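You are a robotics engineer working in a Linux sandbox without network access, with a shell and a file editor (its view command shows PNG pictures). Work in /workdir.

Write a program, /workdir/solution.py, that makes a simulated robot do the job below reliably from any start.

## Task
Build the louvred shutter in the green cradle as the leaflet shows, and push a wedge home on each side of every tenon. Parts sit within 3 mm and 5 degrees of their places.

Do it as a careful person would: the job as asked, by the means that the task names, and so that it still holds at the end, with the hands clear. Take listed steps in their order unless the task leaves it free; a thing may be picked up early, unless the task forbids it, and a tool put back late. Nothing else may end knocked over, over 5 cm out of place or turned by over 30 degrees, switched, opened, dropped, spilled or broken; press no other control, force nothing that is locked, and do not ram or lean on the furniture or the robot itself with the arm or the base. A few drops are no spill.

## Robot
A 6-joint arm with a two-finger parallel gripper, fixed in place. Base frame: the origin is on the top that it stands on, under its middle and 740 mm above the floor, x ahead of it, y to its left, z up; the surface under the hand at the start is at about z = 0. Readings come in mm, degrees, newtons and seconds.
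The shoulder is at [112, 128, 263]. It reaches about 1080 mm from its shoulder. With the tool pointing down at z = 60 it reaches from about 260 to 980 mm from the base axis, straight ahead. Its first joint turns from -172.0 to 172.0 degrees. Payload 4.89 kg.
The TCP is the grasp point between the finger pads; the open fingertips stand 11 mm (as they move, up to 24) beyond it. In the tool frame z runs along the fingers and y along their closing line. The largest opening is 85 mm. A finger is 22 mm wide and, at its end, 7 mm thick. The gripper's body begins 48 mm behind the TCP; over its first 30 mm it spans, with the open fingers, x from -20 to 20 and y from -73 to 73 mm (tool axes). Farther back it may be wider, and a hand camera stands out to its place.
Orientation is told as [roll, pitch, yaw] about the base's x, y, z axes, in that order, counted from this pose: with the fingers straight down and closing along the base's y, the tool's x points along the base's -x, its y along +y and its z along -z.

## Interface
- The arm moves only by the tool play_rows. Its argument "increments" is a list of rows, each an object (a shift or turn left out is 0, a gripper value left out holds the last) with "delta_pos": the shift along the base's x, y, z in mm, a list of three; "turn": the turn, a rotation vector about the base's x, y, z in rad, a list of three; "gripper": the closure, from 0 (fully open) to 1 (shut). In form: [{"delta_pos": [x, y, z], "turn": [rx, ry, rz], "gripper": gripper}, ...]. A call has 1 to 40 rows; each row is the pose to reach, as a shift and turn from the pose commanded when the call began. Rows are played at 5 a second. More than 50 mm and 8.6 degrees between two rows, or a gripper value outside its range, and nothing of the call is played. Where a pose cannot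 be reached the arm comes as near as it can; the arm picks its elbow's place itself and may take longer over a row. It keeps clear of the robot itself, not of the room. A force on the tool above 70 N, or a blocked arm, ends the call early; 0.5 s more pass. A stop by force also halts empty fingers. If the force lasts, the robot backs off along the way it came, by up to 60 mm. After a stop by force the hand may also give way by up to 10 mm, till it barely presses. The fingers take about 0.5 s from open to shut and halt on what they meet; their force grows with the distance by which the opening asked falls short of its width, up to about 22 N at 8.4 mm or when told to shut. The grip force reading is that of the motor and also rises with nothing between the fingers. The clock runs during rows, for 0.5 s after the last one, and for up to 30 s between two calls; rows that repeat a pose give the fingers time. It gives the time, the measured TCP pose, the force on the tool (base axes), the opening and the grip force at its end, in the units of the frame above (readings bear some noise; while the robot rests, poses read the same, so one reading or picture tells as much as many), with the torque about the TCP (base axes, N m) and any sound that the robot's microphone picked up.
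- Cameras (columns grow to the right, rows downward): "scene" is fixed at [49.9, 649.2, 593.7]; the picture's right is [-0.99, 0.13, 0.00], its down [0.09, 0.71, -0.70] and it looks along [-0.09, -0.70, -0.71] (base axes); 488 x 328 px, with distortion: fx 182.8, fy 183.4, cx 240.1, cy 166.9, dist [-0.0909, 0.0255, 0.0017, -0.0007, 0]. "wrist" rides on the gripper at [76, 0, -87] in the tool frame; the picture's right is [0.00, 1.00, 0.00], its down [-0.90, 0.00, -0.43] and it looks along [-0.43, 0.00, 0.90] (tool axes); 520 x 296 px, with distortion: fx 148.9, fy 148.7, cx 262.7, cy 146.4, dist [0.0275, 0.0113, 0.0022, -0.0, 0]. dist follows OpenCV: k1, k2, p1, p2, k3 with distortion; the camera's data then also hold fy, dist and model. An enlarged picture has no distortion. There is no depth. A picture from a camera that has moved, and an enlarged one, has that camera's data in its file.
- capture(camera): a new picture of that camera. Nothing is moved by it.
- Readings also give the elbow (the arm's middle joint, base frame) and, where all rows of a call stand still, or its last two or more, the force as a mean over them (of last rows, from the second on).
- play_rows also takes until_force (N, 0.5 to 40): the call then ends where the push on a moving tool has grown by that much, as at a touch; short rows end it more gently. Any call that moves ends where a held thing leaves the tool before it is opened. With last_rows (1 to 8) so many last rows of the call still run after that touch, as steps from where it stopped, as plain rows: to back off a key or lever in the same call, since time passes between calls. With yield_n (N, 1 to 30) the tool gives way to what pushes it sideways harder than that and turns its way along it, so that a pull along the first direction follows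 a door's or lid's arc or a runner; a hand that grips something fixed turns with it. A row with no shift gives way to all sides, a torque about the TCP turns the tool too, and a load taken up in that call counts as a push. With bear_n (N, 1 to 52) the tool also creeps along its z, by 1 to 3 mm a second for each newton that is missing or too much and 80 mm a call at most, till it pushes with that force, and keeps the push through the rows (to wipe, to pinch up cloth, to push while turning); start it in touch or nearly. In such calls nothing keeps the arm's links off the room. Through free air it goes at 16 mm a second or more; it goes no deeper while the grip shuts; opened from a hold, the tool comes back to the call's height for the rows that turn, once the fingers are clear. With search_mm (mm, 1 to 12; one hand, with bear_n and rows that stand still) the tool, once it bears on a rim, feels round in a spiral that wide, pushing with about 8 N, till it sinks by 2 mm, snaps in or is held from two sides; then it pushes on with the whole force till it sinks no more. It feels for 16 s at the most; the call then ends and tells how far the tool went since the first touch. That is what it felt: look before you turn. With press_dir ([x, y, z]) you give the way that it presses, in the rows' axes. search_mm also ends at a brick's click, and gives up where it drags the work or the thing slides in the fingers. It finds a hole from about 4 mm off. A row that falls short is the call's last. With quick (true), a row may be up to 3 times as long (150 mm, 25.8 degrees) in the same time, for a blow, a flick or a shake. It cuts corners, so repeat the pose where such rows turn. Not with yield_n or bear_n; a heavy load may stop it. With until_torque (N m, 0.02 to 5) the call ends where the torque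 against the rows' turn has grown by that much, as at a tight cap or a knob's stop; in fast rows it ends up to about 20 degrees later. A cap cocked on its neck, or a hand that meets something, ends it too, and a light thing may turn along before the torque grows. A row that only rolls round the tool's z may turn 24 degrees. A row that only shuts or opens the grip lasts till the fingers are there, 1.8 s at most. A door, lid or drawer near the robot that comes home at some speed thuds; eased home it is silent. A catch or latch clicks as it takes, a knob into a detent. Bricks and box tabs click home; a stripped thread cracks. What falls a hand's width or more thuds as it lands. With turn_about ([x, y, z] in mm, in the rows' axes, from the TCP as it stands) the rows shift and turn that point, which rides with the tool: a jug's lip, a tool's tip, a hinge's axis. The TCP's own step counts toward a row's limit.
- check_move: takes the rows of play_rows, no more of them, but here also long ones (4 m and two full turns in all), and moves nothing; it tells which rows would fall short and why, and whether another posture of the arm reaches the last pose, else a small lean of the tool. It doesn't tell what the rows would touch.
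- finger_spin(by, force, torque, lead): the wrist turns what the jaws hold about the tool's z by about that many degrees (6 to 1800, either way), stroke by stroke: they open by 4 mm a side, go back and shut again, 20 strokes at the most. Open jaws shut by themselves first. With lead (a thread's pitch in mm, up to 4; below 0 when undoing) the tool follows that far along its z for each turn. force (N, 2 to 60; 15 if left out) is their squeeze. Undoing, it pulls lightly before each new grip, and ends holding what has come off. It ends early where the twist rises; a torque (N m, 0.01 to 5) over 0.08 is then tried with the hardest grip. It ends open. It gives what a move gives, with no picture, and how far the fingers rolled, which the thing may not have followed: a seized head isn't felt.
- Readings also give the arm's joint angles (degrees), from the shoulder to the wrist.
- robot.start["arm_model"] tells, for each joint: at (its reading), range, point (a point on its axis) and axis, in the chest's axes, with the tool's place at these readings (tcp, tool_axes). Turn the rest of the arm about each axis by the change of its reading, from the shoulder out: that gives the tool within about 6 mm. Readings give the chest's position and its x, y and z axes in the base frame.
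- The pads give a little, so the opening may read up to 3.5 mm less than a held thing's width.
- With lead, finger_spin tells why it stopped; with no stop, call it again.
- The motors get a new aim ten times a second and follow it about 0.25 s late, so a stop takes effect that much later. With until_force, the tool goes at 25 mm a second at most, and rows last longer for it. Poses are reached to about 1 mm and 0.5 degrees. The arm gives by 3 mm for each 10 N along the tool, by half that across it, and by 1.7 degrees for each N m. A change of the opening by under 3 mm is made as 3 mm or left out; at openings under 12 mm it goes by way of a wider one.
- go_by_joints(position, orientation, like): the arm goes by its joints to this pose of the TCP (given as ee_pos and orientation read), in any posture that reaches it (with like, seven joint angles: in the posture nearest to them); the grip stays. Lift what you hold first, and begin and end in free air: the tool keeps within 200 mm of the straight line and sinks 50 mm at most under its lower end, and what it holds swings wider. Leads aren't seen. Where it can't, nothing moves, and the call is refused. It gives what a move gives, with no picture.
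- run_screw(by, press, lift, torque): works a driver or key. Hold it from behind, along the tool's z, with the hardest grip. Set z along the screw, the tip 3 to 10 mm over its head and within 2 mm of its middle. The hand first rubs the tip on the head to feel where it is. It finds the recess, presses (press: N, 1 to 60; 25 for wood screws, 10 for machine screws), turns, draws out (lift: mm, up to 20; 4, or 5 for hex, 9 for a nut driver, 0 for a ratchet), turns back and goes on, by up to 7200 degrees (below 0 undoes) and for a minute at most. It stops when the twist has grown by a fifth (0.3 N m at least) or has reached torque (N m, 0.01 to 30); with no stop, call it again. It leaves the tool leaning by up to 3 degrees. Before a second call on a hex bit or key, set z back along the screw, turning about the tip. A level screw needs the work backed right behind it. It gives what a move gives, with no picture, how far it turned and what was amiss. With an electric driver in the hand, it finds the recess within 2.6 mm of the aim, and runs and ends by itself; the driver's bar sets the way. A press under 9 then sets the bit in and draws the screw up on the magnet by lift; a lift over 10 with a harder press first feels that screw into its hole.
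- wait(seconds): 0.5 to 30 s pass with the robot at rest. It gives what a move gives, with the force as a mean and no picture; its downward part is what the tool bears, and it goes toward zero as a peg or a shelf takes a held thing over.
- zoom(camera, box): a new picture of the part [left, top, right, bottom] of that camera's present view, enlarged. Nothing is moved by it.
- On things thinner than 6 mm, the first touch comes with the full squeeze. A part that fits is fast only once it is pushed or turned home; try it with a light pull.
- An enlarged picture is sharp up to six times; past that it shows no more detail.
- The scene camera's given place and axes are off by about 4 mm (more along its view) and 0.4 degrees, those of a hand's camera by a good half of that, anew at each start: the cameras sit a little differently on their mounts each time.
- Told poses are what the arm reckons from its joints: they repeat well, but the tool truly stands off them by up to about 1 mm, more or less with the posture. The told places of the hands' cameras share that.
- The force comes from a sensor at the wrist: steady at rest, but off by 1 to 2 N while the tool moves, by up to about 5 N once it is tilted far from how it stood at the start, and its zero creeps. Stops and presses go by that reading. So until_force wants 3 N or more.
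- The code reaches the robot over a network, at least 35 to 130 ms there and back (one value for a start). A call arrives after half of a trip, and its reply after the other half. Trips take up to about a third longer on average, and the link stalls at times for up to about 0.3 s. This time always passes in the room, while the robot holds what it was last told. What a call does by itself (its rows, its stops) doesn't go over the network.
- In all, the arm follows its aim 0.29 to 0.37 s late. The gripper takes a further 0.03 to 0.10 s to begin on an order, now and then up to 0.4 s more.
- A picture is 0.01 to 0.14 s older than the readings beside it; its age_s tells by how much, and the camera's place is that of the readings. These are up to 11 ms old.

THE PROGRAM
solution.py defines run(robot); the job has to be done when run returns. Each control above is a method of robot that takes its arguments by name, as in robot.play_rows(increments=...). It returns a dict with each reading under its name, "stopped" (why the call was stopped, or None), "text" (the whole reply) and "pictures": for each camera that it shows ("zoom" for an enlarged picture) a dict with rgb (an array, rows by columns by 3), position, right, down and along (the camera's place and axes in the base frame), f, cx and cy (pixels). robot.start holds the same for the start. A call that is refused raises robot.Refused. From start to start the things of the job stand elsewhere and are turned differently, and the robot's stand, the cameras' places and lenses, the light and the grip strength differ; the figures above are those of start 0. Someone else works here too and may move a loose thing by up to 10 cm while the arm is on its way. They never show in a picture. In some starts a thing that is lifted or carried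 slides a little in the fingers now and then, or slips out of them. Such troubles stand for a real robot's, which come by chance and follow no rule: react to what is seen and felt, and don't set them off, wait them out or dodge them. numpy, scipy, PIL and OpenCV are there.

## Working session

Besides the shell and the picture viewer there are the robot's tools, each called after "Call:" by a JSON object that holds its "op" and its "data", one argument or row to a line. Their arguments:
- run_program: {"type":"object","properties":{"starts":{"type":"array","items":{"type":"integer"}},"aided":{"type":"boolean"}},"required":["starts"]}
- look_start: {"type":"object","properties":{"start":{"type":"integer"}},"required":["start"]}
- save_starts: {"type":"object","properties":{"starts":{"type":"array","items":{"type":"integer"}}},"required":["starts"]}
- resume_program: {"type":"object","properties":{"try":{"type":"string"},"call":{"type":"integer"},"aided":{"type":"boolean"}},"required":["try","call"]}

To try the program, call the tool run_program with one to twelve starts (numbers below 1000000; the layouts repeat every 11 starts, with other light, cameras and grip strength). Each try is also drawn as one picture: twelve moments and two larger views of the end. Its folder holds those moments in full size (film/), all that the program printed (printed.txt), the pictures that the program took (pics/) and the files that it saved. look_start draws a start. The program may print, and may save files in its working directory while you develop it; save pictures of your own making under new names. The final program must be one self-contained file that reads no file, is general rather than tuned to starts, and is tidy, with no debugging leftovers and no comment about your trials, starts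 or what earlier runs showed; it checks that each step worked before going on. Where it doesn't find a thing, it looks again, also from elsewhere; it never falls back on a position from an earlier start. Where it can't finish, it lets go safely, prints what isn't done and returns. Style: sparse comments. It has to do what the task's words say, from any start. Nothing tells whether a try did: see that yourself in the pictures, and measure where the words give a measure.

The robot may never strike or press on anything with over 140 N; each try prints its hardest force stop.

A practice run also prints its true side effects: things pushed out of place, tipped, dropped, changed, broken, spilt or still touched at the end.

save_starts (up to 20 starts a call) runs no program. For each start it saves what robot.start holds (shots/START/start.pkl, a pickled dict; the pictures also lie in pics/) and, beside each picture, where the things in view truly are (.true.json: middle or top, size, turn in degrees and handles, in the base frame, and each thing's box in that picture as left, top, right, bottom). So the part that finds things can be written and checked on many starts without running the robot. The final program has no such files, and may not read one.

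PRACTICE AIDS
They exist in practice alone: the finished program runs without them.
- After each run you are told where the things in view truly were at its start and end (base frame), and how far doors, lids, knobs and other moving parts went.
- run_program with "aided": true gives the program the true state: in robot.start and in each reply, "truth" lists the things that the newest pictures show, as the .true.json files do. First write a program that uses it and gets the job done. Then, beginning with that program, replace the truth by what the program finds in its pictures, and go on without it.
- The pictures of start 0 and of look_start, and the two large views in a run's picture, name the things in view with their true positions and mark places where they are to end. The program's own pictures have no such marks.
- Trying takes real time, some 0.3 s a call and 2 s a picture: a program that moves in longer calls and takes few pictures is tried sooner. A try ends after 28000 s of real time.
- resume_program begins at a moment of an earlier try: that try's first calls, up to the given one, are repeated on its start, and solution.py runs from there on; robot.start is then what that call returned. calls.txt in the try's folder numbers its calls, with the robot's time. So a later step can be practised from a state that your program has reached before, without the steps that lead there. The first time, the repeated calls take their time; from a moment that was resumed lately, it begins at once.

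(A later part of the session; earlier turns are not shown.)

```bash
cd /workdir/dev && cat e_plan.py e_scout.py
```

```text
# ---------------------------------------------------------------- moving clear of things

TABLE = Boxes.spans((-1500, 1500, -1500, 1500, -60, 0))
# Space that is left to the room, in the cradle's frame: the walls, the shelf and its brackets.
ROOM = Boxes.spans((-1200, 1200, 385, 700, 0, 1500), (-1200, 1200, 165, 700, 585, 1200),
                   (-1200, 1200, 355, 700, 450, 585), (-900, -650, -900, 700, 0, 1500), (650, 900, -900, 700, 0, 1500))
MARGIN = 22.0


class Thing:
    def __init__(self, shape, T, sure=True):
        self.name, self.shape, self.T = NAMES.get(shape), shape, T
        self.sure, self.seat = sure, None

    @property
    def solid(self):
        return self.shape.solid.at(self.T)

    @property
    def place(self):
        return self.T[:3, 3]


class Pilot:
    """Knows what stands where and finds free ways for the arm."""

    def __init__(self, arm):
        self.arm = arm
        self.things, self.room, self.unseen = [], Boxes(), Boxes()
        self.held, self.grip = None, None

    def bulk(self, *but):
        return Boxes.join(t.solid for t in self.things if t not in but and t is not self.held)

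    def obstacles(self, *but):
        return self.bulk(*but) + self.room + self.unseen + TABLE

    def load(self):
        return self.held.shape.solid.at(self.grip) if self.held else Boxes()

    @staticmethod
    def slack(q, hand, obstacles):
        """How far the arm and the hand (boxes in the tool's frame) keep off the obstacles."""
        if q is None:
            return -np.inf
        T, links = arm_frames(q)
        hand = hand.at(T)
        if not self_clear(q, links, hand):
            return -np.inf
        return min(hand.gap(obstacles, MARGIN), links[1:].gap(obstacles, MARGIN + 8) - 8)

    def route(self, goal, width):
        """Joint angles along a free way to the goal, or None."""
        hand, obstacles = hand_boxes(width) + self.load(), self.obstacles()
        start, ends = self.arm.aim, [joints_for(self.arm.aim), joints_for(goal)]
        if ends[0] is None:
            ends[0] = self.arm.q
        gaps = [self.slack(q, hand, obstacles) for q in ends]
        if gaps[1] < 1:
            return None

        def free(a, b):
            steps = int(np.abs((b - a) * (1, 1, 1, 0.5, 0.5, 0.25)).max() / 1.5) + 1
            for k in sorted(range(1, steps + 1), key=lambda k: -(k & -k)):
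                q = a + (b - a) * k / steps
                p = arm_frames(q)[0][:3, 3]
                near = [norm(p - T[:3, 3]) for T in (start, goal)]
                need = min(MARGIN - 1, *(gap - 1 + 0.12 * max(0, d - 25) for gap, d in zip(gaps, near)))
                if self.slack(q, hand, obstacles) < (need if np.isfinite(need) or near[0] < 60 else 1):
                    return False
            return True

        def raised(T, height):
            inward = unit((SHOULDER - T[:3, 3]) * (1, 1, 0))
            for pull in (0, 0.3, 0.7, -0.4):
                q = joints_for(shifted(T, max(0, height - T[2, 3]) * (Z + pull * inward)))
                if self.slack(q, hand, obstacles) > -np.inf:
                    return q

        def ways():
            # The empty hand crosses above whatever may have been moved.
            high = not self.held and norm((goal - start)[:2, 3]) > 100
            for height in [180, 220] * high + [0, *range(90, 420, 40)]:
                yield [ends[0], raised(start, height), raised(goal, height), ends[1]]
            random, detours = np.random.default_rng(1), []
            lifts = [[raised(T, T[2, 3] + rise) for rise in (0, 50, 120)] for T in (start, goal)]
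            for _ in range(400):
                a, b = (options[random.integers(3)] for options in lifts)
                if a is not None and b is not None:
                    via = a + (b - a) * random.uniform(0.1, 0.9, 6) + random.normal(size=6) * (12, 12, 12, 12, 8, 15)
                    way = [ends[0], a, np.clip(via, JOINT_LOW + 2, JOINT_HIGH - 2), b, ends[1]]
                    if arm_frames(way[2])[0][2, 3] < 480:
                        detours.append(way)
            yield from sorted(detours, key=lambda way: np.linalg.norm(np.diff(way, axis=0), axis=1).sum())

        for way in ways():
            if all(q is not None for q in way) and all(free(a, b) for a, b in zip(way, way[1:])):
                return way
        return None

    def travel(self, goal, opening=None):
        """Goes to the goal through free air, starting and ending softly."""
        arm = self.arm
        way = self.route(goal, arm.width if opening is None else max(arm.width, opening))
        if way is None:
            raise Trouble("no free way")
        fine = [way[0]] + [a + (b - a) * k / 24 for a, b in zip(way, way[1:]) for k in range(1, 25)]
        poses = [arm_frames(q)[0] for q in fine]
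        rows = np.cumsum([1e-6] + [max(np.array(apart(A, B)) / (46, 8)) + 1e-6 for A, B in zip(poses, poses[1:])])
        count = int(np.ceil(rows[-1] + 1.5))
        pace = np.minimum(1.0, 0.2 + 0.45 * np.minimum(np.arange(count) + 0.5, np.arange(count)[::-1]))
        marks = np.cumsum(pace) / pace.sum() * rows[-1]
        path = [arm_frames([np.interp(m, rows, joint) for joint in np.transpose(fine)])[0] for m in marks[:-1]]
        if not arm.play(path + [goal], opening):
            raise Trouble("the way was cut short")

    def viewpoints(self, points, distance, directions, but=(), yaws=range(0, 360, 15)):
        """Tool poses from which the camera sees the points along one of the directions, best first."""
        points = np.reshape(points, (-1, 3))
        middle = (points.min(0) + points.max(0)) / 2
        hand, obstacles, bulk = hand_boxes(self.arm.width) + self.load(), self.obstacles(), self.bulk(*but)
        options = []
        for direction, yaw, pitch, roll in itertools.product(directions, yaws, (0, 12, -14, 26, -28, 40), (0, 16, -16)):
            R = tool_turn(yaw, pitch, roll)
            axes = R @ LENS[:3, :3]
            local = unit(direction) @ axes
            flat = np.clip(local[:2] / max(local[2], 0.1), (-0.4, -0.55), (0.4, -0.22))
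            ray = axes @ unit([*flat, 1])
            T = pose(middle - distance * ray - R @ LENS[:3, 3], R)
            q = joints_for(T)
            if q is not None:
                turn = np.abs(q - self.arm.q).max()
                options.append((angle(ray, direction) + 0.12 * (abs(pitch) + abs(roll)) + 0.08 * turn, T, q))
        options.sort(key=lambda option: option[0])
        ranked = []
        for cost, T, q in options:
            if len(ranked) > 2 and cost > ranked[2][0]:
                break
            if self.slack(q, hand, obstacles) < MARGIN - 4:
                continue
            camera = T @ LENS
            local = apply(inv(camera), points)
            hidden = (bulk + hand.grown(3).at(T) + STAND + arm_frames(q)[1][:2]).hide(camera[:3, 3], points, 3.0)
            hidden |= (np.abs(local[:, :2]) > local[:, 2:] * (1.5, 0.85)).any(1)
            ranked = sorted(ranked + [(cost + 90 * hidden.mean(), T)], key=lambda option: option[0])
        return [T for _, T in ranked[:4]]

    def face(self, points, distance, directions=(-Z,), but=(), **limits):
        """Goes where the points can be seen."""
        for stretch in (1.0, 1.3, 0.8, 1.7):
            for T in self.viewpoints(points, distance * stretch, directions, but, **limits):
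                if self.route(T, self.arm.width) is not None:
                    return self.travel(T)
        raise Trouble("no place to look from")

    def look(self, points, distance, directions=(-Z,), but=(), **limits):
        self.face(points, distance, directions, but, **limits)
        return self.arm.picture(points)


# ---------------------------------------------------------------- finding the kit


class Lost(Trouble):
    """A part is not where it was thought to be."""

    def __init__(self, part, why):
        super().__init__(f"the {part.name} {why}")
        self.part = part


def area(T, hx, hy, heights=(0,), step=30):
    xs, ys = (np.linspace(-h, h, 2 + int(2 * h / step)) for h in (hx, hy))
    return apply(T, list(itertools.product(xs, ys, heights)))


BEHIND = level(0, 183, 0)


class Scout(Pilot):
    """Finds the cradle, the boards and the parts."""

    def __init__(self, arm):
        super().__init__(arm)
        self.cradle, self.site, self.cast = None, None, 0.0

    def loose(self, shape):
        return [t for t in self.things if t.shape is shape and not t.seat]

    def missing(self, shape):
        return KIT[shape] - sum(t.shape is shape for t in self.things)

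    def on_table(self, points, margin=0):
        return (np.abs(apply(inv(self.site), points)[..., :2] + (0, 15)) < vec(610, 370) + margin).all(-1)

    def boards(self):
        return [t for t in self.things if t.shape in BOARDS]

    def hunt(self, shape, pictures):
        return Hunt(shape, pictures, self.cast, self.bulk(*self.boards()), self.on_table)

    def floor(self, p):
        """The height of the table, board or cradle under a point."""
        boxes = Boxes.join(t.solid for t in self.boards() + [self.cradle])
        under = (np.abs(np.einsum("nij,ni->nj", boxes.a, p - boxes.c)) < boxes.h)[:, :2].all(1)
        return (boxes.c + boxes.h)[under, 2].max(initial=0)

    def at_rest(self, shape, T):
        """The nearest pose in which the shape rests flat on what is under it."""
        rest = max(shape.rests, key=lambda rest: rest[2, :3] @ T[2, :3])
        up = T[:3, :3] @ rest[2, :3]
        return pose((*T[:2, 3], self.floor(T[:3, 3]) + rest[2, 3]), rot(cross(up, Z), angle(up, Z)) @ T[:3, :3])

    def find_site(self):
        """Finds the cradle, and from three views of it how the wrist camera sits on its mount."""
        arm = self.arm
        pictures = [Picture(arm.robot.start["pictures"]["scene"]), Picture(arm.lens, arm)]
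        C = find_cradle(pictures)
        for yaw in (40, -40):
            if C is None:
                arm.play([pose(arm.aim[:3, 3], tool_turn(yaw))])
                pictures += [Picture(arm.robot.capture(camera=name)["pictures"][name], rider)
                             for name, rider in (("scene", None), ("wrist", arm))]
                C = find_cradle(pictures)
        if C is None:
            raise Trouble("the cradle is not in sight")
        self.cradle = Thing(CRADLE, C)
        self.things, self.site, self.room = [self.cradle], C, ROOM.at(C)
        self.unseen = Boxes.spans((-650, 650, -450, 400, 0, 145)).at(C) + LEAFLET.solid.grown((75, 25, 25)).at(C @ BEHIND)
        pictures = [self.look(area(C, 180, 80, [12]), 280, but=self.things, yaws=[heading(C[:3, 0]) + yaw])
                    for yaw in (90, 0, 270)]
        tries = []
        for depth in [0] + both(2, 4.5, 7):
            arm.mount = pose(depth * Z)
            tries.append((Fit(CRADLE, C, pictures, resting(C, 5, 1.5), calibrate=True), arm.mount))
        fit, arm.mount = max(tries, key=lambda option: option[0].support)
        say('cradle', fm(fit.T), fit.support, fm(arm.mount))
        if fit.support < 0.4:
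            raise Trouble("the cradle is not recognised")
        self.cradle.T = fit.T

    def scan(self, x, y, hx, hy, distance, slants, zoom):
        """Pictures of a stretch of the table from each of the slants."""
        points = area(self.site @ level(x, y, 0), hx, hy, (0, 60))
        points, pictures = points[self.on_table(points, 20)], []
        for slant in slants:
            try:
                self.face(points[::7], distance, [self.site[:3, :3] @ vec(*slant, -1)], self.things)
            except Trouble:
                continue
            pictures += self.arm.mosaic(points, zoom)
        return pictures

    def survey(self):
        pictures = self.scan(-380, -20, 240, 300, 420, [(0, 0), (0, 0.6), (-0.6, 0)], 2.2)
        pictures += self.scan(380, -60, 240, 320, 420, [(0, 0), (0, 0.55), (0, -0.55)], 2.6)
        table = area(self.cradle.T @ level(0, -110, 0), 600, 260)[None]
        warmth = [sample(p, tints(p)[0] - tints(p)[2], table)[p.holds(table)] for p in pictures]
        self.cast = float(np.percentile(np.concatenate(warmth), 35))
        self.find_leaflet(pictures)
        self.find_boards(pictures)
        for shape in KIT:
            self.gather(shape, pictures)
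        for shape in (LOWER, UPPER, RAIL, SLAT):
            self.seek(shape, self.cradle.place)
            if self.missing(shape):
                raise Trouble(f"a {NAMES[shape]} is not to be found")
        self.unseen = Boxes()

    def find_leaflet(self, pictures):
        """Finds the leaflet's stand behind the cradle; the room's walls go by it."""
        guesses = [self.cradle.T @ BEHIND @ level(x, y, 0) for x in [0] + both(30, 60, 90) for y in (0, 25, -25)]
        fits = []
        for T in guesses:
            fits.append(Fit(LEAFLET, T, pictures, resting(T, 12, 2)))
            if fits[-1].support > 0.7:
                break
        fit = max(fits, key=lambda fit: fit.support)
        say('leaflet', len(fits), round(fit.support, 2), fm(inv(self.cradle.T) @ fit.T))
        if fit.support < 0.5:
            raise Trouble("the leaflet is not to be found")
        self.things.append(Thing(LEAFLET, fit.T))
        self.site = fit.T @ inv(BEHIND)
        self.room = ROOM.at(self.site)

    def find_boards(self, pictures):
        """Finds the two boards and the parts that stand in their racks."""
        hunt, kinds = self.hunt(SLAT_BOARD, pictures), list(BOARDS)
        while kinds:
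            score, T = hunt.best()
            if score < 0.4:
                raise Trouble("a parts board is not to be found")
            hunt.strike(T)
            fits = []
            for kind, yaw in itertools.product(kinds, (0, 180)):
                stocked, (shape, places) = Shape().include(kind, np.eye(4)), BOARDS[kind]
                for place in places:
                    stocked.include(shape, place)
                fits.append((Fit(stocked, T @ level(0, 0, 0, yaw), pictures, resting(T, 5, 2), self.bulk()), kind))
            fit, kind = max(fits, key=lambda option: option[0].support)
            say('board', round(score, 2), [round(f.support, 2) for f, _ in fits], fm(fit.T))
            kinds.remove(kind)
            self.things.append(Thing(kind, fit.T))
            shape, places = BOARDS[kind]
            poses = fit.T @ np.array(places)
            scores = self.hunt(shape, pictures).scores(poses)
            say('  racked', scores)
            self.things += [Thing(shape, T) for T in poses[scores > 0]]

    def gather(self, shape, pictures):
        """Adds the missing parts of a kind that the pictures show."""
        if not self.missing(shape):
            return
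        hunt = self.hunt(shape, pictures)
        for _ in range(self.missing(shape) + 2):
            score, T = hunt.best()
            say('hunt', NAMES[shape], round(score, 2), T is not None and fm(T))
            if score < 0.22:
                return
            kind, T = self.which_stile(T, pictures) if shape in (LOWER, UPPER) else (shape, T)
            hunt.strike(T)
            if self.missing(kind):
                self.things.append(Thing(kind, T, sure=False))
            if not self.missing(shape):
                return

    def which_stile(self, T, pictures):
        """Tells the stiles apart by their slots. Another part at a stile's end may have drawn the pose along."""
        fits = []
        for x in [0] + both(25, 50, 75, 100):
            guess = T @ level(x, 0, 0)
            fits += [(Fit(kind, guess, pictures, freedom(guess, (10, 3, 3), (3, 2, 2)), self.bulk()), kind)
                     for kind in (LOWER, UPPER)]
            fit, kind = max(fits, key=lambda option: option[0].support + 0.04 * (option[1] is LOWER))
            if fit.support > 0.72:
                break
        say('  stile', len(fits), NAMES[kind], round(fit.support, 2))
        return kind, fit.T

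    def seek(self, shape, near):
        """Searches for the missing parts of a kind, first round a place and then all over the table."""
        first = apply(inv(self.site), near)[:2]
        others = sorted(itertools.product((-400, 0, 400), (-200, 140)), key=lambda middle: norm(middle - first))
        for slants in ([(0, 0), (0.1, 0.6), (0.55, -0.2)], [(-0.55, 0.2), (-0.1, -0.55), (0.4, 0.4)]):
            for x, y in [first] + others:
                if not self.missing(shape):
                    return
                pictures = self.scan(x, y, 220, 200, 340, slants, 2.6 if shape is WEDGE else 1.6)
                if pictures:
                    self.gather(shape, pictures)

    def close_up(self, part, slant):
        """A picture from beside the part (or, with a small slant, from above one of its ends)."""
        length = part.T[:3, 0 if part.shape in (LOWER, UPPER) else 2]
        side = unit(cross(length, Z) if abs(length[2]) < 0.7 else part.T[:3, 1] * (1, 1, 0))
        side = slant * (side if slant > 0.5 else cross(Z, side))
        points = part.solid.grown(10).corners()
        points[..., 2] = np.maximum(points[..., 2], part.solid.corners()[..., 2].min() + 4)
        return self.look(points, 135 + 0.8 * part.shape.size, [side - Z, -side - Z], [part])

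    def inspect(self, part):
        """Looks at a loose part from close by and settles how it lies."""
        before, pictures = part.T, [self.close_up(part, 0.35), self.close_up(part, 0.9)]
        self.recognise(part, pictures)
        if abs(part.T[2, 2]) < 0.7 and abs(before[:3, 2] @ part.T[:3, 2]) < 0.9 or apart(before, part.T)[0] > 12:
            self.recognise(part, pictures + [self.close_up(part, 0.9)])
        part.sure = True

    def recognise(self, part, pictures):
        shape, size, others = part.shape, part.shape.size, self.bulk(part)
        match = Match(shape, pictures, self.cast, self.bulk(part, *self.boards()), part.T)
        score, T = match.best()
        if score < 0.1:
            raise Lost(part, "is not where it was seen")
        turns = [np.eye(3)]
        if shape in (RAIL, WEDGE):
            turns = [rot(X, flip) @ rot(Z, roll) for flip in (0, 180)[:1 + (abs(T[2, 2]) < 0.7)] for roll in (0, 90)]
        shift, turn, fits = 1 + size / 40, 2 + 100 / size, []
        for R in turns:
            flat = self.at_rest(shape, T @ pose(R=R))
            fits += [Fit(shape, flat, pictures, resting(flat, 1.5 * shift, turn, 0.4), others),
                     Fit(shape, T @ pose(R=R), pictures, resting(T, shift, turn, 2, 1 + 60 / size), others)]
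        scores = match.scores(np.array([fit.T for fit in fits]))
        fit = fits[np.argmax([fit.support - 0.06 * (k % 2) for k, fit in enumerate(fits)] + scores)]
        say('inspect', part.name, round(score, 2), [f'{f.support:.2f}+{s:.2f}' for f, s in zip(fits, scores)], fm(fit.T), 'tilt', round(angle(fit.T[:3, 2], Z), 1))
        if fit.support < 0.4:
            raise Lost(part, "is not recognised")
        part.T = fit.T
```

```bash
cd /workdir/dev && cat f_hand.py g_job.py y_dev.py z_log.py e10.py e12.py t18.py
```

```text
# ---------------------------------------------------------------- picking and fitting parts


class Seat:
    """Where a part goes: its pose on the first of the marks, and how far it sinks below the rim on its way."""

    def __init__(self, marks, local, depth=0, push=0, hover=(0, 0, 0)):
        self.marks, self.base = marks, marks[0] if marks else None
        self.local, self.depth, self.push, self.hover = local, depth, push, vec(*hover)

    @property
    def T(self):
        return self.base.T @ self.local if self.base else self.local

    def both_ways(self):
        return [self, Seat(self.marks, self.local @ level(0, 0, 0, 180), self.depth, self.push, self.hover)]


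class Fitter(Scout):
    NUDGES = [(0, 0), (0, 0), (0, 0.9), (0, -0.9), (0.9, 0), (-0.9, 0), (0.8, 1.6), (-0.8, -1.6), (-1.6, 0.8), (1.6, -0.8)]

    def room_at(self, T, widths, obstacles, way):
        """The least slack of the hand at a pose and on the way out of it."""
        least = MARGIN
        for d in way:
            q = joints_for(shifted(T, d))
            for width in widths if not norm(d) else widths[:1]:
                least = min(least, self.slack(q, hand_boxes(width), obstacles))
                if least < 0.5:
                    return least
        return least

    def holds_of(self, part):
        """The grasps that can take the part as it lies: (cost, its pose, grasp, opening)."""
        obstacles, found = self.obstacles(part), []
        for turn, grasp in itertools.product(part.shape.turns, part.shape.grasps):
            T = part.T @ turn @ grasp.pick
            if T[2, 2] > -0.5 or abs((part.T @ grasp.tool)[2, 1]) > 0.3 or joints_for(T) is None:
                continue
            for gap in (18, 9):
                way = [0 * Z, -15 * T[:3, 2], -45 * T[:3, 2], 30 * Z]
                room = self.room_at(T, (grasp.width + gap, grasp.width), obstacles, way)
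                if room >= 0.5:
                    found.append((grasp.cost + 18 - gap + 3 * max(0, 5 - room), part.T @ turn, grasp, grasp.width + gap))
                    break
        return sorted(found, key=lambda hold: hold[0])

    def choose(self, part, seats, holds):
        """The best hold that also serves one of the seats: (cost, hold, seat), or None."""
        obstacles, bulk, best = self.obstacles(part), self.bulk(part), (np.inf, None, None)
        for hold in holds:
            cost, T, grasp, _ = hold
            for rank, seat in enumerate(seats):
                if cost + rank / 4 >= best[0]:
                    break
                tool = seat.T @ grasp.tool
                q = joints_for(tool)
                if q is None or tool[2, 2] > -0.5 or abs(tool[2, 1]) > 0.1:
                    continue
                way = [0 * Z, 20 * Z, (seat.depth + 30) * Z, -40 * tool[:3, 2]]
                room = self.room_at(tool, (grasp.width + 9, grasp.width), obstacles, way)
                if room < 0.5:
                    continue
                low = part.shape.solid.at(seat.T).corners().reshape(-1, 3)
                low = low[low[:, 2] < low[:, 2].min() + 1] + (seat.depth + 4) * Z
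                hidden = bulk.hide((tool @ LENS)[:3, 3] + (seat.depth + 4) * Z, low).mean()
                twist = abs(q[5] - joints_for(T @ grasp.pick)[5])
                total = cost + rank / 4 + 3 * max(0, 6 - room) + 25 * hidden + twist / 40
                if total < best[0]:
                    best = total, hold, seat
        return best if best[1] else None

    def shoves(self, part):
        """Ways to push a lying part along with the shut fingers: (cost, the tool's first pose, the shift)."""
        obstacles, fingers, found = self.obstacles(part), finger_boxes(0), []
        floor, bearing = part.solid.corners()[..., 2].min(), heading(part.T[:3, 2])
        for way, yaw, pitch, roll in itertools.product(*[range(0, 360, 90)] * 2, [0] + both(20, 35), [0] + both(18, 30)):
            d, R = rot(Z, bearing + way) @ X, tool_turn(bearing + yaw, pitch, roll)
            T = pose(part.place - tip_reach(0) * R[:, 2], R)
            T[2, 3] += floor + 1.5 - fingers.at(T).corners()[..., 2].min()
            if pitch and roll or joints_for(T) is None:
                continue
            while fingers.at(T).gap(part.solid, 3) < 2.5:
                T = shifted(T, -1.5 * d)
            for side in [0] + both(3, 6):
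                first = shifted(T, side * cross(Z, d))
                if self.room_at(first, [0], obstacles, [0 * Z, 15 * Z, 40 * Z]) < 1:
                    continue
                for length in range(20, 121, 20):
                    moved = part.shape.solid.at(shifted(part.T, length * d + 2 * Z))
                    if moved.gap(obstacles, 1) < 0.3 or self.room_at(first, [0], obstacles, [length * d]) < 1:
                        break
                    found.append((length / 4 + abs(pitch) + abs(roll) + 2 * abs(side), first, length * d))
                break
        return sorted(found, key=lambda shove: shove[0])

    def line(self, goal, step, opening=None, **options):
        return self.arm.play(between(self.arm.aim, goal, step, 3), opening, **options)

    def check_hold(self):
        if abs(self.arm.width - self.grasp.width) > 3.5 or self.arm.squeeze < 8:
            part, self.held = self.held, None
            part.T, part.sure = self.arm.T @ self.grip, False
            raise Lost(f"the {part.name} is not in the fingers")

    def pick(self, part, hold):
        arm = self.arm
        _, part.T, grasp, opening = hold
        tool = part.T @ grasp.pick
        self.travel(shifted(tool, -45 * tool[:3, 2]), opening)
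        picture = arm.picture(part.solid.corners(), 1.3)
        fit = Fit(part.shape, part.T, [picture], resting(part.T, 2.5, 3, 0.1, 0.6), self.bulk(part))
        say('pre', part.name, fm(inv(part.T) @ fit.T), round(fit.support, 2), fit.count)
        if fit.support < 0.45:
            part.sure = False
            raise Lost(f"the {part.name} is not where it was")
        part.T = fit.T
        tool = part.T @ grasp.pick
        self.line(shifted(tool, -38 * tool[:3, 2]), 10)
        if not self.line(tool, 4, until_force=7):
            left = (tool[:3, 3] - arm.T[:3, 3]) @ tool[:3, 2]
            self.line(shifted(arm.T, Z if left < 2.5 else -45 * tool[:3, 2]), 10)
            if left >= 2.5:
                part.sure = False
                raise Lost(f"the fingers met something at the {part.name}")
        self.st('down')
        arm.play([arm.aim] * 4, 0)
        self.st('shut')
        self.held, self.grasp = part, grasp
        off = inv(tool) @ arm.T
        self.grip = inv(grasp.tool @ pose(off[:3, 3] * (1, 0, 1)))
        self.check_hold()
        self.line(shifted(arm.aim, 20 * Z), 4, until_force=14)
        self.st('lift')
        self.line(shifted(arm.aim, 25 * Z), 12)
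        self.check_hold()

    def sight(self, seat, goal, doubt=1.0):
        """Finds the held part and its base in one picture; gives the part's goal as that picture has it."""
        arm, part = self.arm, self.held
        self.check_hold()
        corners = part.shape.solid.at(arm.T @ self.grip).corners().reshape(-1, 3)
        mouth = apply(seat.T, part.shape.foot + seat.depth * Z + ring(30, 24, 0))
        picture = arm.picture(np.vstack([corners, mouth]))
        T, bulk = picture.tool @ self.grip, self.bulk()
        pads = T @ self.grasp.pads
        fit = Fit(part.shape, T, [picture], freedom(pads, (1.5, 1, 0), (0.5, 2, 0.8)), bulk)
        slid = Fit(part.shape, T, [picture], freedom(pads, (4, 1, 4), (0.5, 5, 0.8)), bulk)
        say('  held', fm(inv(pads) @ fit.T @ inv(T) @ pads), round(fit.support, 2), fit.count, 'slid', fm(inv(pads) @ slid.T @ inv(T) @ pads), round(slid.support, 2))
        if part.shape is not WEDGE and slid.support - fit.support > 0.07 - 0.035 * min(2, abs(slid.T[2, 3] - T[2, 3]) - 0.5):
            fit = slid
        self.grip, part.T = inv(picture.tool) @ fit.T, fit.T
        if not seat.base:
            return goal
        marks, frame = Shape(), goal @ inv(seat.local)
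        for thing in seat.marks:
            marks.include(thing.shape, inv(seat.base.T) @ thing.T)
        fit = Fit(marks, frame, [picture], resting(goal, doubt, 0.2 * doubt), self.bulk(*seat.marks) + part.solid, doubt >= 1)
        say('  base', fm(inv(seat.T) @ fit.T @ seat.local), round(fit.support, 2), fit.count, fit.doubt)
        return fit.T @ seat.local if fit.support > 0.5 and fit.count > 15 else goal

    def servo(self, goal):
        """Brings the held part's foot to the goal. The joints stick, so each try takes a short run-up."""
        arm, foot = self.arm, self.held.shape.foot
        tool = goal @ inv(self.grip)
        side = unit(cross(Z, tool[:3, 3] - SHOULDER))
        for k in range(5):
            arm.play([shifted(tool, 2 * (-1) ** k * side + 3 * Z)] * 2 + [tool])
            miss = apply(goal, foot) - apply(arm.T @ self.grip, foot)
            say('  servo', miss, round(apart(arm.T, tool)[1], 2))
            if norm(miss[:2]) < 0.3 + 0.05 * k and abs(miss[2]) < 1 or arm.force[2] > 3.5:
                break
            arm.aim = shifted(arm.aim, -miss * (0.5 if norm(miss) < 1.2 else 0.9))

    def height_over(self, goal):
        foot = self.held.shape.foot
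        return (apply(self.arm.T @ self.grip, foot) - apply(goal, foot))[2]

    def insert(self, seat):
        """Lines the held part up by sight and lowers it by feel; where it meets the rim, it tries anew."""
        arm, part = self.arm, self.held
        hover = shifted(seat.T, (seat.depth + 30) * Z + seat.hover)
        self.travel(hover @ inv(self.grip))
        for k, nudge in enumerate(self.NUDGES):
            if k == 0 or part.shape is WEDGE:
                self.line(hover @ inv(self.grip), 12)
                goal = self.sight(seat, seat.T)
                if seat.hover[2]:
                    self.servo(shifted(goal, (seat.depth + 24 + seat.hover[2]) * Z))
                self.line(shifted(goal, (seat.depth + 6) * Z) @ inv(self.grip), 5, until_force=4)
            if part.shape is not WEDGE:
                goal = self.sight(seat, goal, 0.4)
            if self.height_over(goal) < seat.depth + 8 and not arm.stopped or k:
                self.servo(shifted(goal @ pose((*nudge, 0)), (seat.depth + 3) * Z))
                self.line(shifted(arm.aim, -9 * Z), 1.2, until_force=4)
            above = self.height_over(goal) - seat.depth
            self.st('rim', above)
            if above < -4 and self.press_in(seat, goal):
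                part.T = seat.T
                return
            if -4 < above < 9 and part.shape is not UPPER:
                # The foot stands on the rim, which tells how far the part has slid in the fingers.
                self.grip = self.grip @ pose((0, 0, np.clip(above, -1, 0.5) - above))
            self.line(shifted(arm.T, max(4, seat.depth + 5 - self.height_over(goal)) * Z), 3)
        raise Trouble(f"the {part.name} does not go in")

    def press_in(self, seat, goal):
        arm = self.arm
        self.line(shifted(arm.aim, -self.height_over(goal) * Z), 2, until_force=6)
        self.st('in', self.height_over(goal))
        if not seat.push:
            return True
        for _ in range(16):
            if arm.force[2] > seat.push or self.height_over(goal) < -4:
                break
            self.line(shifted(arm.aim, -np.clip((seat.push - arm.force[2]) / 3, 2, 5) * Z), 1.3)
            self.st('in', self.height_over(goal))
        return self.height_over(goal) < 4.5

    def set_down(self, seat):
        arm, part = self.arm, self.held
        self.travel(shifted(seat.T, 30 * Z) @ inv(self.grip))
        self.sight(seat, seat.T)
        self.line(shifted(seat.T, 5 * Z) @ inv(self.grip), 5, until_force=5)
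        self.line(shifted(arm.aim, -12 * Z), 1, until_force=4)
        self.st('set', self.height_over(seat.T))
        part.T = arm.T @ self.grip
        part.T = pose(part.place * (1, 1, 0) + seat.T[2, 3] * Z, seat.T[:3, :3])

    def release(self):
        arm = self.arm
        self.line(shifted(arm.aim, ((arm.T[:3, 3] - arm.aim[:3, 3])[2] + 0.3) * Z), 2)
        self.st('ease')
        arm.play([arm.aim] * 3, self.grasp.width + 9)
        self.held = None
        self.line(shifted(arm.aim, -16 * arm.aim[:3, 2]), 5)
        self.line(shifted(arm.aim, -24 * arm.aim[:3, 2] + 15 * Z), 15)


# ---------------------------------------------------------------- the job


STEPS = ([(LOWER, 0)] + [(SLAT, x) for x in SLOTS] + [(RAIL, x) for x in MORTISES] + [(UPPER, 0)]
         + [(WEDGE, x + side) for x in MORTISES for side in both(13.6)])


class Builder(Fitter):
    def __init__(self, arm):
        super().__init__(arm)
        self.done = []

    def spots(self, part):
        """Free level places on the table and the boards, the handiest first."""
        bulk, found = self.bulk(part) + STAND, []
        for x, y in itertools.product(range(-560, 561, 40), range(-240, 121, 40)):
            p = apply(self.site, (x, y, 0))
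            room = Boxes([p + 101 * Z], [self.cradle.T[:3, :3]], [(50, 50, 100)]).gap(bulk, 2) > 0
            reach = norm((p - SHOULDER)[:2])
            if room and 330 < reach < 760:
                found.append((abs(reach - 540) + norm(p - part.place) / 4, p))
        return [p for _, p in sorted(found, key=lambda spot: spot[0])][:10]

    def rests(self, part, upright):
        """Seats in which a part can wait to be taken anew."""
        if upright and part.shape in (SLAT, WEDGE):
            places, height = (SLAT_PLACES, 55.5) if part.shape is SLAT else (WEDGE_PLACES, 20)
            seats = [Seat([board], level(x, y, BOARD + height), 14 if part.shape is SLAT else 11, 8 * (part.shape is SLAT))
                     for board in self.loose(SLAT_BOARD) for x, y in places]
            return [way for seat in seats for way in seat.both_ways()
                    if all(norm(t.place - seat.T[:3, 3]) > 25 for t in self.loose(part.shape))]
        R = np.eye(3) if upright else part.T[:3, :3]
        seats = [Seat([], self.at_rest(part.shape, pose(p, rot(Z, yaw) @ R)))
                 for p in self.spots(part) for yaw in range(0, 360, 30)]
        bulk = self.bulk(part)
        return [seat for seat in seats if part.shape.solid.at(shifted(seat.T, 2 * Z)).gap(bulk, 2) > 1]

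    def plan(self, part, seat, relays=2):
        """The first move that brings the part towards the seat: (cost, hold, seat), or None."""
        holds = self.holds_of(part)
        move = self.choose(part, seat.both_ways(), holds)
        if move or not holds:
            return move and (move[0] - 2 * holds[0][0], *move[1:])
        for further in range(relays):
            rests = self.rests(part, upright=not further)
            for _ in range(8):
                move = self.choose(part, rests, holds)
                if not move:
                    break
                was, part.T = part.T, move[2].T
                onward = self.plan(part, seat, further)
                part.T = was
                if onward:
                    return move
                rests.remove(move[2])
        return None

    def next_move(self, shape, seat):
        for relays in (0, 2):
            moves = [(move, part) for part in self.loose(shape) if part.sure for move in [self.plan(part, seat, relays)] if move]
            if moves:
                (_, hold, target), part = min(moves, key=lambda move: move[0][0])
                return part, hold, target
        raise Trouble("no part is within reach")

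    def next_shove(self, shape, seat):
        """A push after which one of the parts can be taken: (part, the tool's first pose, the shift)."""
        for part in self.loose(shape):
            was, tried = part.T, []
            for _, first, shift in self.shoves(part) if abs(was[2, 2]) < 0.7 else []:
                if all(norm(shift - other) > 1 for other in tried):
                    tried.append(shift)
                    part.T = shifted(was, 0.8 * shift)
                    onward = self.plan(part, seat)
                    part.T = was
                    if onward:
                        return part, first, shift
        raise Trouble(f"no {NAMES[shape]} can be reached")

    def fill(self, shape, seat):
        while True:
            part, hold, target = self.next_move(shape, seat)
            g = hold[2]; say('== grasp', part.name, part.place.round(), round(hold[0], 1), g.lean, g.width, g.pads[:3, 3].round(), 'to', target.T[:3, 3].round(), 'call', len(LOG._log))
            self.pick(part, hold)
            self.insert(target) if target.base else self.set_down(target)
            self.release()
            pic = self.arm.picture(part.solid.corners()); f = Fit(part.shape, part.T, [pic], resting(part.T, 1, 1, 6 * (shape is WEDGE), 1), self.bulk(part)); say('after', fm(inv(part.T) @ f.T), round(f.support, 2))
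            if target.base is seat.base:
                part.seat, part.T = seat, seat.T
                self.done.append(part)
                return part

    def seat(self, step):
        shape, x = STEPS[step]
        if shape is LOWER:
            return Seat([self.cradle], level(0, 0, PLATE + 15), 18, 12)
        marks = [self.done[0], self.cradle]
        if shape is SLAT:
            return Seat(marks, level(x, 0, 56.5, 45), 14, 8, self.cradle.T[:3, :3] @ vec(14, -14, 0))
        if shape is RAIL:
            return Seat(marks, level(x, 0, 68.5), 13, 12, (0, 0, 80))
        if shape is UPPER:
            return Seat(marks, level(0, 0, 120), 30, 25)
        return Seat([t for t in self.done if t.shape is UPPER], level(x, 0, 21), 11)


np.set_printoptions(precision=2,suppress=True,linewidth=200)
import pickle,os
OUT=open('notes.txt','w')
def say(*a): print(*a,file=OUT,flush=True)
def fm(T): return f"{T[:3,3].round(1)}{np.degrees(log_rot(T[:3,:3])).round(1)}".replace('  ',' ').replace('  ',' ')
def _st(s,tag,h=None):
    a=s.arm; say('   ',tag,'' if h is None else f'h={h:.1f}','t',round(a.time),'aim-p',(a.aim[:3,3]-a.T[:3,3]).round(1),'F',a.force,'w',a.width,str(a.stopped or '')[:40],a.sound)
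Pilot.st=_st
def save_state(p):
    a=p.arm; names={id(v):k for k,v in globals().items() if isinstance(v,Shape)}
    pickle.dump(dict(cast=p.cast,mount=a.mount,bias=a.bias,lens=a.lens,aim=a.aim,opening=a.opening,things=[(t.name,names[id(t.shape)],t.T,t.sure,p.done.index(t) if t in p.done else None) for t in p.things]),open(f'state_{len(LOG._log)-1+globals().get("CALL0",0)}.pkl','wb'))
def load_state(robot,path):
    global CALL0
    CALL0=int(path.split('_')[-1][:-4]); st=pickle.load(open(path,'rb')); a=Arm.__new__(Arm); a.robot=robot; a.mount,a.bias,a.lens,a.aim,a.opening=(st[k] for k in ('mount','bias','lens','aim','opening')); a.wait(0.5); CALL0-=0
    p=Builder(a); p.things=[Thing(globals()[s],T) for n,s,T,_,_ in st['things']]; p.cast=st['cast']; p.cradle=p.things[0]; p.room=ROOM.at(p.cradle.T)
    for t,x in zip(p.things,st['things']): t.sure=x[3]
    for k,t in sorted((x[4],t) for t,x in zip(p.things,st['things']) if x[4] is not None): t.seat=p.seat(k); p.done.append(t)
    return p


# ---- dev only
import pickle as _pickle, time as _time
class _Logged:
    def __init__(s,robot):
        s._r=robot; s.start=robot.start; s.Refused=robot.Refused; s._log=[('start',{},robot.start)]; s._n=0
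    def __getattr__(s,name):
        def call(**kw):
            try: r=getattr(s._r,name)(**kw)
            except s.Refused as e:
                s._log.append((name,kw,str(e))); raise
            c=dict(r); c['pictures']={k:{a:b for a,b in v.items() if a!='rgb'} for k,v in r.get('pictures',{}).items()}
            s._log.append((name,kw,c)); return r
        return call
_read=Arm.read
def _rd(s,r):
    _read(s,r); s.time=r.get('time_s'); t=r.get('text',''); i=t.lower().find('sound'); s.sound=t[i:i+60] if i>=0 else ''
Arm.read=_rd
_run=run
def run(robot):
    global LOG
    LOG=r=_Logged(robot)
    try: _run(r)
    finally: _pickle.dump(r._log,open('log.pkl','wb'))
def rectpts(T,x0,x1,y0,y1,z=0): return apply(T,[(x,y,z) for x in (x0,(x0+x1)/2,x1) for y in (y0,(y0+y1)/2,y1)])
def run(robot):
    p=load_state(robot,'/workdir/runs/021_start10/state_405.pkl'); a=p.arm; C=p.cradle.T
    try:
      for k in range(len(p.done),len(STEPS)):
        shape,seat=STEPS[k][0],p.seat(k); save_state(p)
        p.NUDGES=p.NUDGES[:4]
        part=p.fill(shape,seat)
        if shape in (LOWER,UPPER):
            pic=p.look(part.solid.corners(),200,but=[part]); f=Fit(shape,part.T,[pic],resting(part.T,1,.3)); say('stile',fm(inv(C)@f.T),f.support); part.T=f.T
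            for x in MORTISES: p.look(rectpts(part.T,x-25,x+25,-20,20,15),130,but=p.things)
        if shape is WEDGE:
            top=apply(seat.T,(0,0,17)); T=pose(top+Z*(tip_reach(0)+6),tool_turn(heading(C[:3,0])+90)); 
            if joints_for(T) is None: T=T@pose(R=rot(Z,180))
            p.travel(shifted(T,Z*20),0); a.picture(rectpts(seat.T,-25,25,-20,20,0)); p.line(T,6); p.line(shifted(T,-Z*32),2,until_force=4)
            for j in range(14):
                p.st('press',a.T[2,3]-tip_reach(0)-seat.base.place[2]-15)
                if a.force[2]>45: break
                p.line(shifted(a.aim,-Z*3),1.5)
            p.line(shifted(a.T,Z*30),10); p.look(rectpts(seat.T,-25,25,-20,20,0),130,-Z+C[:3,1]*.8,but=p.things)
            if k==15: break
    except (StopIteration,Trouble) as e: print(repr(e))
def truth_of(part):
    c=[x for n,k,r in LOG._log if isinstance(r,dict) for x in r.get('truth') or [] if part.name in x['name'] and 'board' not in x['name']]
    if not c: return 'none'
    x=min(c[::-1],key=lambda x:norm(part.place-x['centre'])); ax=part.T[:3,0] if part.T[2,2]>.7 else part.T[:3,2]
    return f"true {x['centre']} d{(part.place-x['centre']).round(1)} yaw {x['yaw']} {heading(ax):.0f} tilt {x['tilt']} {angle(part.T[:3,2],Z):.0f}"
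def run(robot):
    a=Arm(robot); p=Builder(a)
    p.find_site(); p.survey(); say('t',a.time,len(LOG._log)); save_state(p)
    for k in range(3):
        for t in [t for t in p.things if not t.sure]:
            try: p.inspect(t); say('   ',truth_of(t))
            except Lost as e: say('LOST',e,t.place); p.things.remove(t)
            except Trouble as e: say('TROUBLE',e,t.place); t.sure=True
        p.seek(WEDGE,p.loose(SLAT_BOARD)[0].place)
    say('t',a.time,len(LOG._log)); save_state(p)
from off import *
import time,lib
from multiprocessing import Pool
WS=pickle.load(open('worlds.pkl','rb'))
def make(n):
    p=Builder(NoArm()); p.things=[Thing(globals()[a],T) for a,T in WS[n]]; p.cradle=p.things[0]; p.site=p.things[1].T@inv(BEHIND); p.room=ROOM.at(p.site); return p
def one(n):
    p=make(n); out=[]; t0=time.time()
    for step,(shape,_) in enumerate(STEPS):
        seat=p.seat(step)
        if not p.loose(shape): continue
        for k in range(6):
            try: part,hold,target=p.next_move(shape,seat)
            except Trouble:
              try: part,first,sh=p.next_shove(shape,seat); part.T=shifted(part.T,sh*.9); out.append(f'SHOVE{sh.round()}{angle(first[:3,2],-Z):.0f}'); continue
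              except Trouble: out.append('FAIL '+str([(t.name,t.place.round().tolist(),len(p.holds_of(t))) for t in p.loose(shape)])); part=p.loose(shape)[0]; break
            g=hold[2]
            if shape is not SLAT or hold[0]>20: out.append(f"{part.name[0]}{g.lean}"+(f's{g.skew}' if g.skew else '')+('x' if g.width in(8.6,36) or g.width==34 and shape is WEDGE else '')+f"/{hold[0]:.0f}"+('' if target.base is seat.base else '>rack' if target.base else '>R'))
            part.T=target.T
            if target.base is seat.base: break
        part.seat=seat; part.T=seat.T; p.done.append(part)
    return f"{n} {' '.join(out)} {time.time()-t0:.0f}s"
if __name__=='__main__':
    for l in Pool(2).map(one,[int(a) for a in sys.argv[1:]] or range(11),1): print(l)
```

```bash
cd /workdir/dev && cat t39.py off.py truths.py lib.py fake.py t32.py; ls /workdir /workdir/runs | head -60
```

```text
from t18 import *
ims=[]
for n,xy in ((1,(241,-182)),(3,(337,461)),(6,(264,-88)),(8,(567,93)),(10,(580,-158)),(2,(632,98))):
    p=make(n); part=min(p.things[4:],key=lambda t:norm(t.place[:2]-xy)); p.things=[t for t in p.things if t.shape is not SLAT and (t.shape is not LOWER)]
    k=1.2 if part.shape is RAIL else 3; im=np.full((330,330,3),255,np.uint8)
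    for t in p.things+[None]:
        for c in (t.solid if t else STAND).corners():
            uv=np.int32((c[:,:2]-part.place[:2])*(k,-k)+165); cv2.polylines(im,[cv2.convexHull(uv)],True,(255,0,0) if t is part else (0,0,255) if not t else (0,0,0),1)
    cv2.circle(im,tuple(np.int32((apply(part.T,(0,0,part.shape.size))[:2]-part.place[:2])*(k,-k)+165).tolist()),3,(255,0,0),-1)
    cv2.putText(im,str(n),(4,14),0,.5,(0,120,0),1); ims.append(im); res=[]
    for g in part.shape.grasps:
        T=part.T@g.pick
        if T[2,2]>-.42 or abs((part.T@g.tool)[2,1])>.3: continue
        q=joints_for(T)
        if q is None: continue
        ok=p.slack(q,hand_boxes(g.width+9),Boxes())>0
        gaps=[(round(min(hand_boxes(w).at(T).gap(b,20) for w in(g.width,g.width+9)),1),nm) for nm,b in [(str(t.name or k),t.solid) for k,t in enumerate(p.things) if t is not part]+[('table',TABLE),('room',p.room)]]
        res.append((min(gaps),g.lean,g.width,ok))
    print(n,round(part.place[2],1),round(angle(part.T[:3,2],Z)),sorted(res,reverse=True)[:7])
tile(ims,6,'/workdir/pics/m.png')
from lib import *
import truths
def say(*a): pass
SH={'lower stile':LOWER,'upper stile':UPPER,'tenoned rail':RAIL,'oak slat':SLAT,'small walnut wedge':WEDGE}
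class NoArm:
    def __init__(s): s.width=85.; s.aim=s.T=pose((500,0,300),tool_turn(0)); s.q=joints_for(s.T); s.mount=np.eye(4)
def world(n):
    """things of a layout from the merged truths (lying things get a guessed roll)"""
    out=[]
    for x in truths.T[n%11].values():
        sh=SH.get(x['name'])
        if not sh or any(norm(t.place-x['centre'])<4 for t in out): continue
        T=level(*x['centre'],x['yaw'])
        if x['tilt'] and x['tilt']>45: T=T@pose(R=rot(Y,x['tilt']))
        if sh is SLAT: T[2,3]=63.5
        out.append(Thing(sh,T))
    st=start(n); C=find_cradle([Picture(st['pictures']['scene'])])
    sl=[t for t in out if t.shape is SLAT]; low=[t for t in out if t.shape is LOWER][0]
    B1=level(*np.mean([t.place for t in sl],0)[:2],0,heading(sl[0].T[:3,0]))@level(36,0,0)
    B2=level(*low.place[:2],0,heading(low.T[:3,0])-90)@level(12,0,0)
    return [Thing(CRADLE,C),Thing(LEAFLET,C@level(0,180,0)),Thing(SLAT_BOARD,B1),Thing(STILE_BOARD,B2)]+out
import json,glob,os,collections
T=collections.defaultdict(dict)
for d in glob.glob('/workdir/shots/*'):
    s=int(os.path.basename(d))
    for c in('scene','wrist'):
        for x in json.load(open(f'{d}/pics/000_{c}.true.json'))['things']:
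            x.pop('box',None)
            T[s%11][(x['name'],tuple(x['centre']))]=x
if __name__=='__main__':
    for s in range(11):
        print('==',s)
        for k,x in sorted(T[s].items()):
            if 'slat' in x['name'] and 'board' not in x['name']: continue
            if 'stile' in x['name'] and 'board' not in x['name']: continue
            if 'rail' in x['name']: continue
            print('  ',x['name'][-18:],[int(v) for v in x['centre']],x['size'] if 'wedge' not in x['name'] else '',x['yaw'],x['tilt'] or '')
# offline helper: from lib import *
import sys,os; sys.path.insert(0,'/workdir/dev')
from dbg import *
for _f in ('a_geom','b_arm','c_kit','c_parts','d_fit','d_find','e_plan','e_scout','f_hand','g_job'):
    if os.path.exists(f'/workdir/dev/{_f}.py'): exec(compile(open(f'/workdir/dev/{_f}.py').read(),f'/workdir/dev/{_f}.py','exec'))
class FakeArm:
    def __init__(s): s.mount=np.eye(4); s.width=85.; s.q=np.array([0,0,90,90,90,0.])
def loadpic(path,arm):
    d=json.load(open(path+'.json')); d['rgb']=np.array(Image.open(path+'.png').convert('RGB'))
    return Picture(d,arm)
def runpics(run,arm=None):
    """{file number: Picture}; .reading = last reply with a pose"""
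    arm=arm or FakeArm(); L=pickle.load(open(f'/workdir/runs/{run}/log.pkl','rb')); out={}
    files=[f[:-4] for f in sorted(glob.glob(f'/workdir/runs/{run}/pics/*.png'),key=lambda f:int(os.path.basename(f).split('_')[0])) if not os.path.basename(f).startswith('000')]
    last=None
    for k,(name,kw,r) in enumerate(L):
        if isinstance(r,str): continue
        if 'gripper_width' in r: arm.width=max(0,r['gripper_width']); last=r; arm.q=np.array(r['joint angles'])[[0,1,3,4,5,6]]
        if name in('capture','zoom') and files:
            f=files.pop(0); n=int(os.path.basename(f).split('_')[0])
            out[n]=loadpic(f,None if kw.get('camera')=='scene' else arm); out[n].reading=last; out[n].truth=r.get('truth')
    return out
def reading_pose(r):
    ro,pi,ya=r['orientation']; return pose(r['ee_pos'],rot(Z,ya)@rot(Y,pi)@rot(X,ro)@DOWN)
if os.path.exists('/workdir/pics/m.png'): os.remove('/workdir/pics/m.png')
def show(pic,items=(),s=2,fit=None,text=None):
    im=cv2.resize(pic.rgb,None,fx=s,fy=s,interpolation=cv2.INTER_CUBIC)
    for it in items:
        shape,T=it[:2]; col=it[2] if len(it)>2 else (0,255,0)
        P=edge_points(shape,T,pic,it[3] if len(it)>3 else Boxes())[0]
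        for uv in (pic.project(P)[0]+.5)*s-.5: cv2.circle(im,tuple(np.round(uv*8).astype(int)),7,col,-1,cv2.LINE_AA,3)
    if text: cv2.putText(im,text,(4,14),0,.5,(255,255,0),1,cv2.LINE_AA)
    return im
def fmt(T): return f"{np.round(T[:3,3],2)} rv{np.degrees(log_rot(T[:3,:3])).round(2)}"
def rect(pic,F,xr,yr,k=4,grid=10):
    """rectified view in the xy plane of frame F"""
    gx,gy=np.meshgrid(np.arange(xr[0],xr[1],1/k),np.arange(yr[1],yr[0],-1/k))
    uv=pic.project(apply(F,np.dstack([gx,gy,0*gx])))[0].astype(np.float32)
    im=cv2.remap(pic.rgb,uv[...,0],uv[...,1],cv2.INTER_CUBIC)
    if grid:
        for x in range(int(np.ceil(xr[0]/grid))*grid,xr[1],grid):
            for y in range(int(np.ceil((yr[0]+1)/grid))*grid,yr[1],grid):
                cv2.circle(im,(int((x-xr[0])*k),int((yr[1]-y)*k)),2 if x%(5*grid)==0 and y%(5*grid)==0 else 0,(255,0,255) if x and y else (0,255,255),-1)
    return im
# kinematic dry run of solution.py: no pictures rendered
import sys,copy,time; sys.path.insert(0,'/workdir/dev')
from dbg import start
import numpy as np
from scipy.spatial.transform import Rotation
class Fake:
    class Refused(Exception): pass
    def __init__(s,n,g):
        s.g=g; s.start=start(n); s.r=dict(s.start); s.T=g['pose'](s.r['ee_pos'],g['tool_turn'](0)); s.rows=0; s.trace=[]
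    def play_rows(s,increments,**k):
        g=s.g; T0=s.T
        for r in increments:
            T=g['pose'](T0[:3,3]+r['delta_pos'],g['exp_rot'](r['turn'])@T0[:3,:3]); d=g['apart'](s.T,T); assert d[0]<=50 and d[1]<=8.6,d; s.T=T; s.rows+=1; s.trace.append(T)
        q=g['joints_for'](s.T); s.r=dict(s.r,ee_pos=s.T[:3,3],orientation=Rotation.from_matrix(s.T[:3,:3]@g['DOWN']).as_euler('xyz',degrees=True),gripper_width=85*(1-r['gripper']))
        s.r['joint angles']=np.insert(q,2,0); print('move',len(increments),s.T[:3,3].round(),s.r['orientation'].round(),'maxz',round(max(t[2,3] for t in s.trace[-len(increments):]))); return s.r
    def wait(s,seconds): return s.r
    def zoom(s,camera,box): return {'pictures':{'zoom':s.start['pictures']['wrist']}}
if __name__=='__main__':
    g={}; exec(open('/workdir/solution.py').read(),g)
    for n in sys.argv[1:]:
        t=time.time(); f=Fake(int(n),g); g['_run'](f); print(n,'rows',f.rows,time.time()-t)
import sys,time; sys.path.insert(0,'/workdir/dev')
from fake import *
import os; os.chdir('/tmp/rp')
g={}; exec(open('/workdir/solution.py').read(),g); g['LOG']=None
class F2(g['Fit']):
    def __init__(s,sh,T,*a,**k): s.T=T; s.support=1
g['Fit']=F2
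f=Fake(1,g); z=f.zoom; f.zoom=lambda camera,box:(print(box,end=' '),z(camera,box))[1]
try: g['_run'](f)
except g['Trouble'] as e: print(e)
/workdir:
__pycache__
dev
mont.py
pics
runs
shots
solution.py
start0
tools_list.py

/workdir/runs:
002_start1
003_start7
004_start3
009_start7
010_start7
011_start10
012_start0
012_start1
012_start10
012_start2
012_start3
012_start4
012_start5
012_start6
012_start7
012_start8
012_start9
013_start0
013_start7
014_start3
014_start7
015_start10
016_start10
017_start3
018_start10
019_start10
020_start10
021_start10
022_start10
023_start11
023_start12
023_start13
023_start14
023_start15
023_start16
023_start17
023_start18
023_start19
023_start20
023_start21
024_start23
024_start24
024_start28
024_start29
024_start30
024_start32
```

```bash
cd /workdir/dev && time OMP_NUM_THREADS=1 python3 t39.py
```

```text
1 3.5 86 [((1.3, 'table'), 130, 11.6, True), ((1.3, 'table'), 72, 11.6, False), ((1.3, 'table'), 62, 11.6, False), ((1.3, 'table'), 52, 11.6, False), ((1.3, 'table'), -38, 11.6, False), ((1.3, 'table'), -45, 11.6, False), ((1.3, 'table'), -52, 11.6, False)]
3 18.2 89 [((10.7, 'table'), 90, 20, True), ((6.5, 'table'), 65, 20, True), ((6.5, 'table'), -65, 20, True), ((4.9, 'table'), -50, 20, True), ((1.6, '1'), -90, 20, True), ((-5.3, 'rail'), 50, 20, True), ((-6.6, '2'), -35, 20, True)]
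6 10.9 86 [((-3.2, '2'), 50, 34, False), ((-6.2, '2'), 50, 34, False), ((-6.2, '2'), -50, 34, False), ((-7.5, '2'), 35, 34, False), ((-7.5, '2'), -35, 34, True), ((-11.0, '2'), 130, 11.6, True), ((-11.1, '2'), 130, 11.6, True)]
8 2.6 88 [((-0.5, 'table'), 35, 34, True), ((-0.5, 'table'), 20, 34, True), ((-0.5, 'table'), 0, 34, True), ((-0.5, 'table'), -20, 34, True), ((-0.5, 'table'), -35, 34, True), ((-0.6, 'table'), 0, 34, True), ((-0.6, 'table'), 0, 34, True)]
10 3.3 86 [((1.0, '1'), 130, 11.6, True), ((0.9, 'table'), 130, 11.6, True), ((-0.7, '1'), 110, 11.6, True), ((-0.7, '1'), -110, 11.6, True), ((-0.8, '1'), 90, 11.6, True), ((-0.8, '1'), -90, 11.6, True), ((-1.0, '1'), 110, 11.6, True)]
2 8.8 102 [((1.8, 'table'), 130, 11.6, True), ((1.8, 'table'), 110, 11.6, True), ((1.8, 'table'), 72, 11.6, True), ((1.8, 'table'), -72, 11.6, False), ((1.8, 'table'), -110, 11.6, True), ((1.8, 'table'), -130, 11.6, True), ((1.2, 'table'), 130, 11.6, True)]
real	0m1.527s
user	0m1.368s
sys	0m0.079s
```

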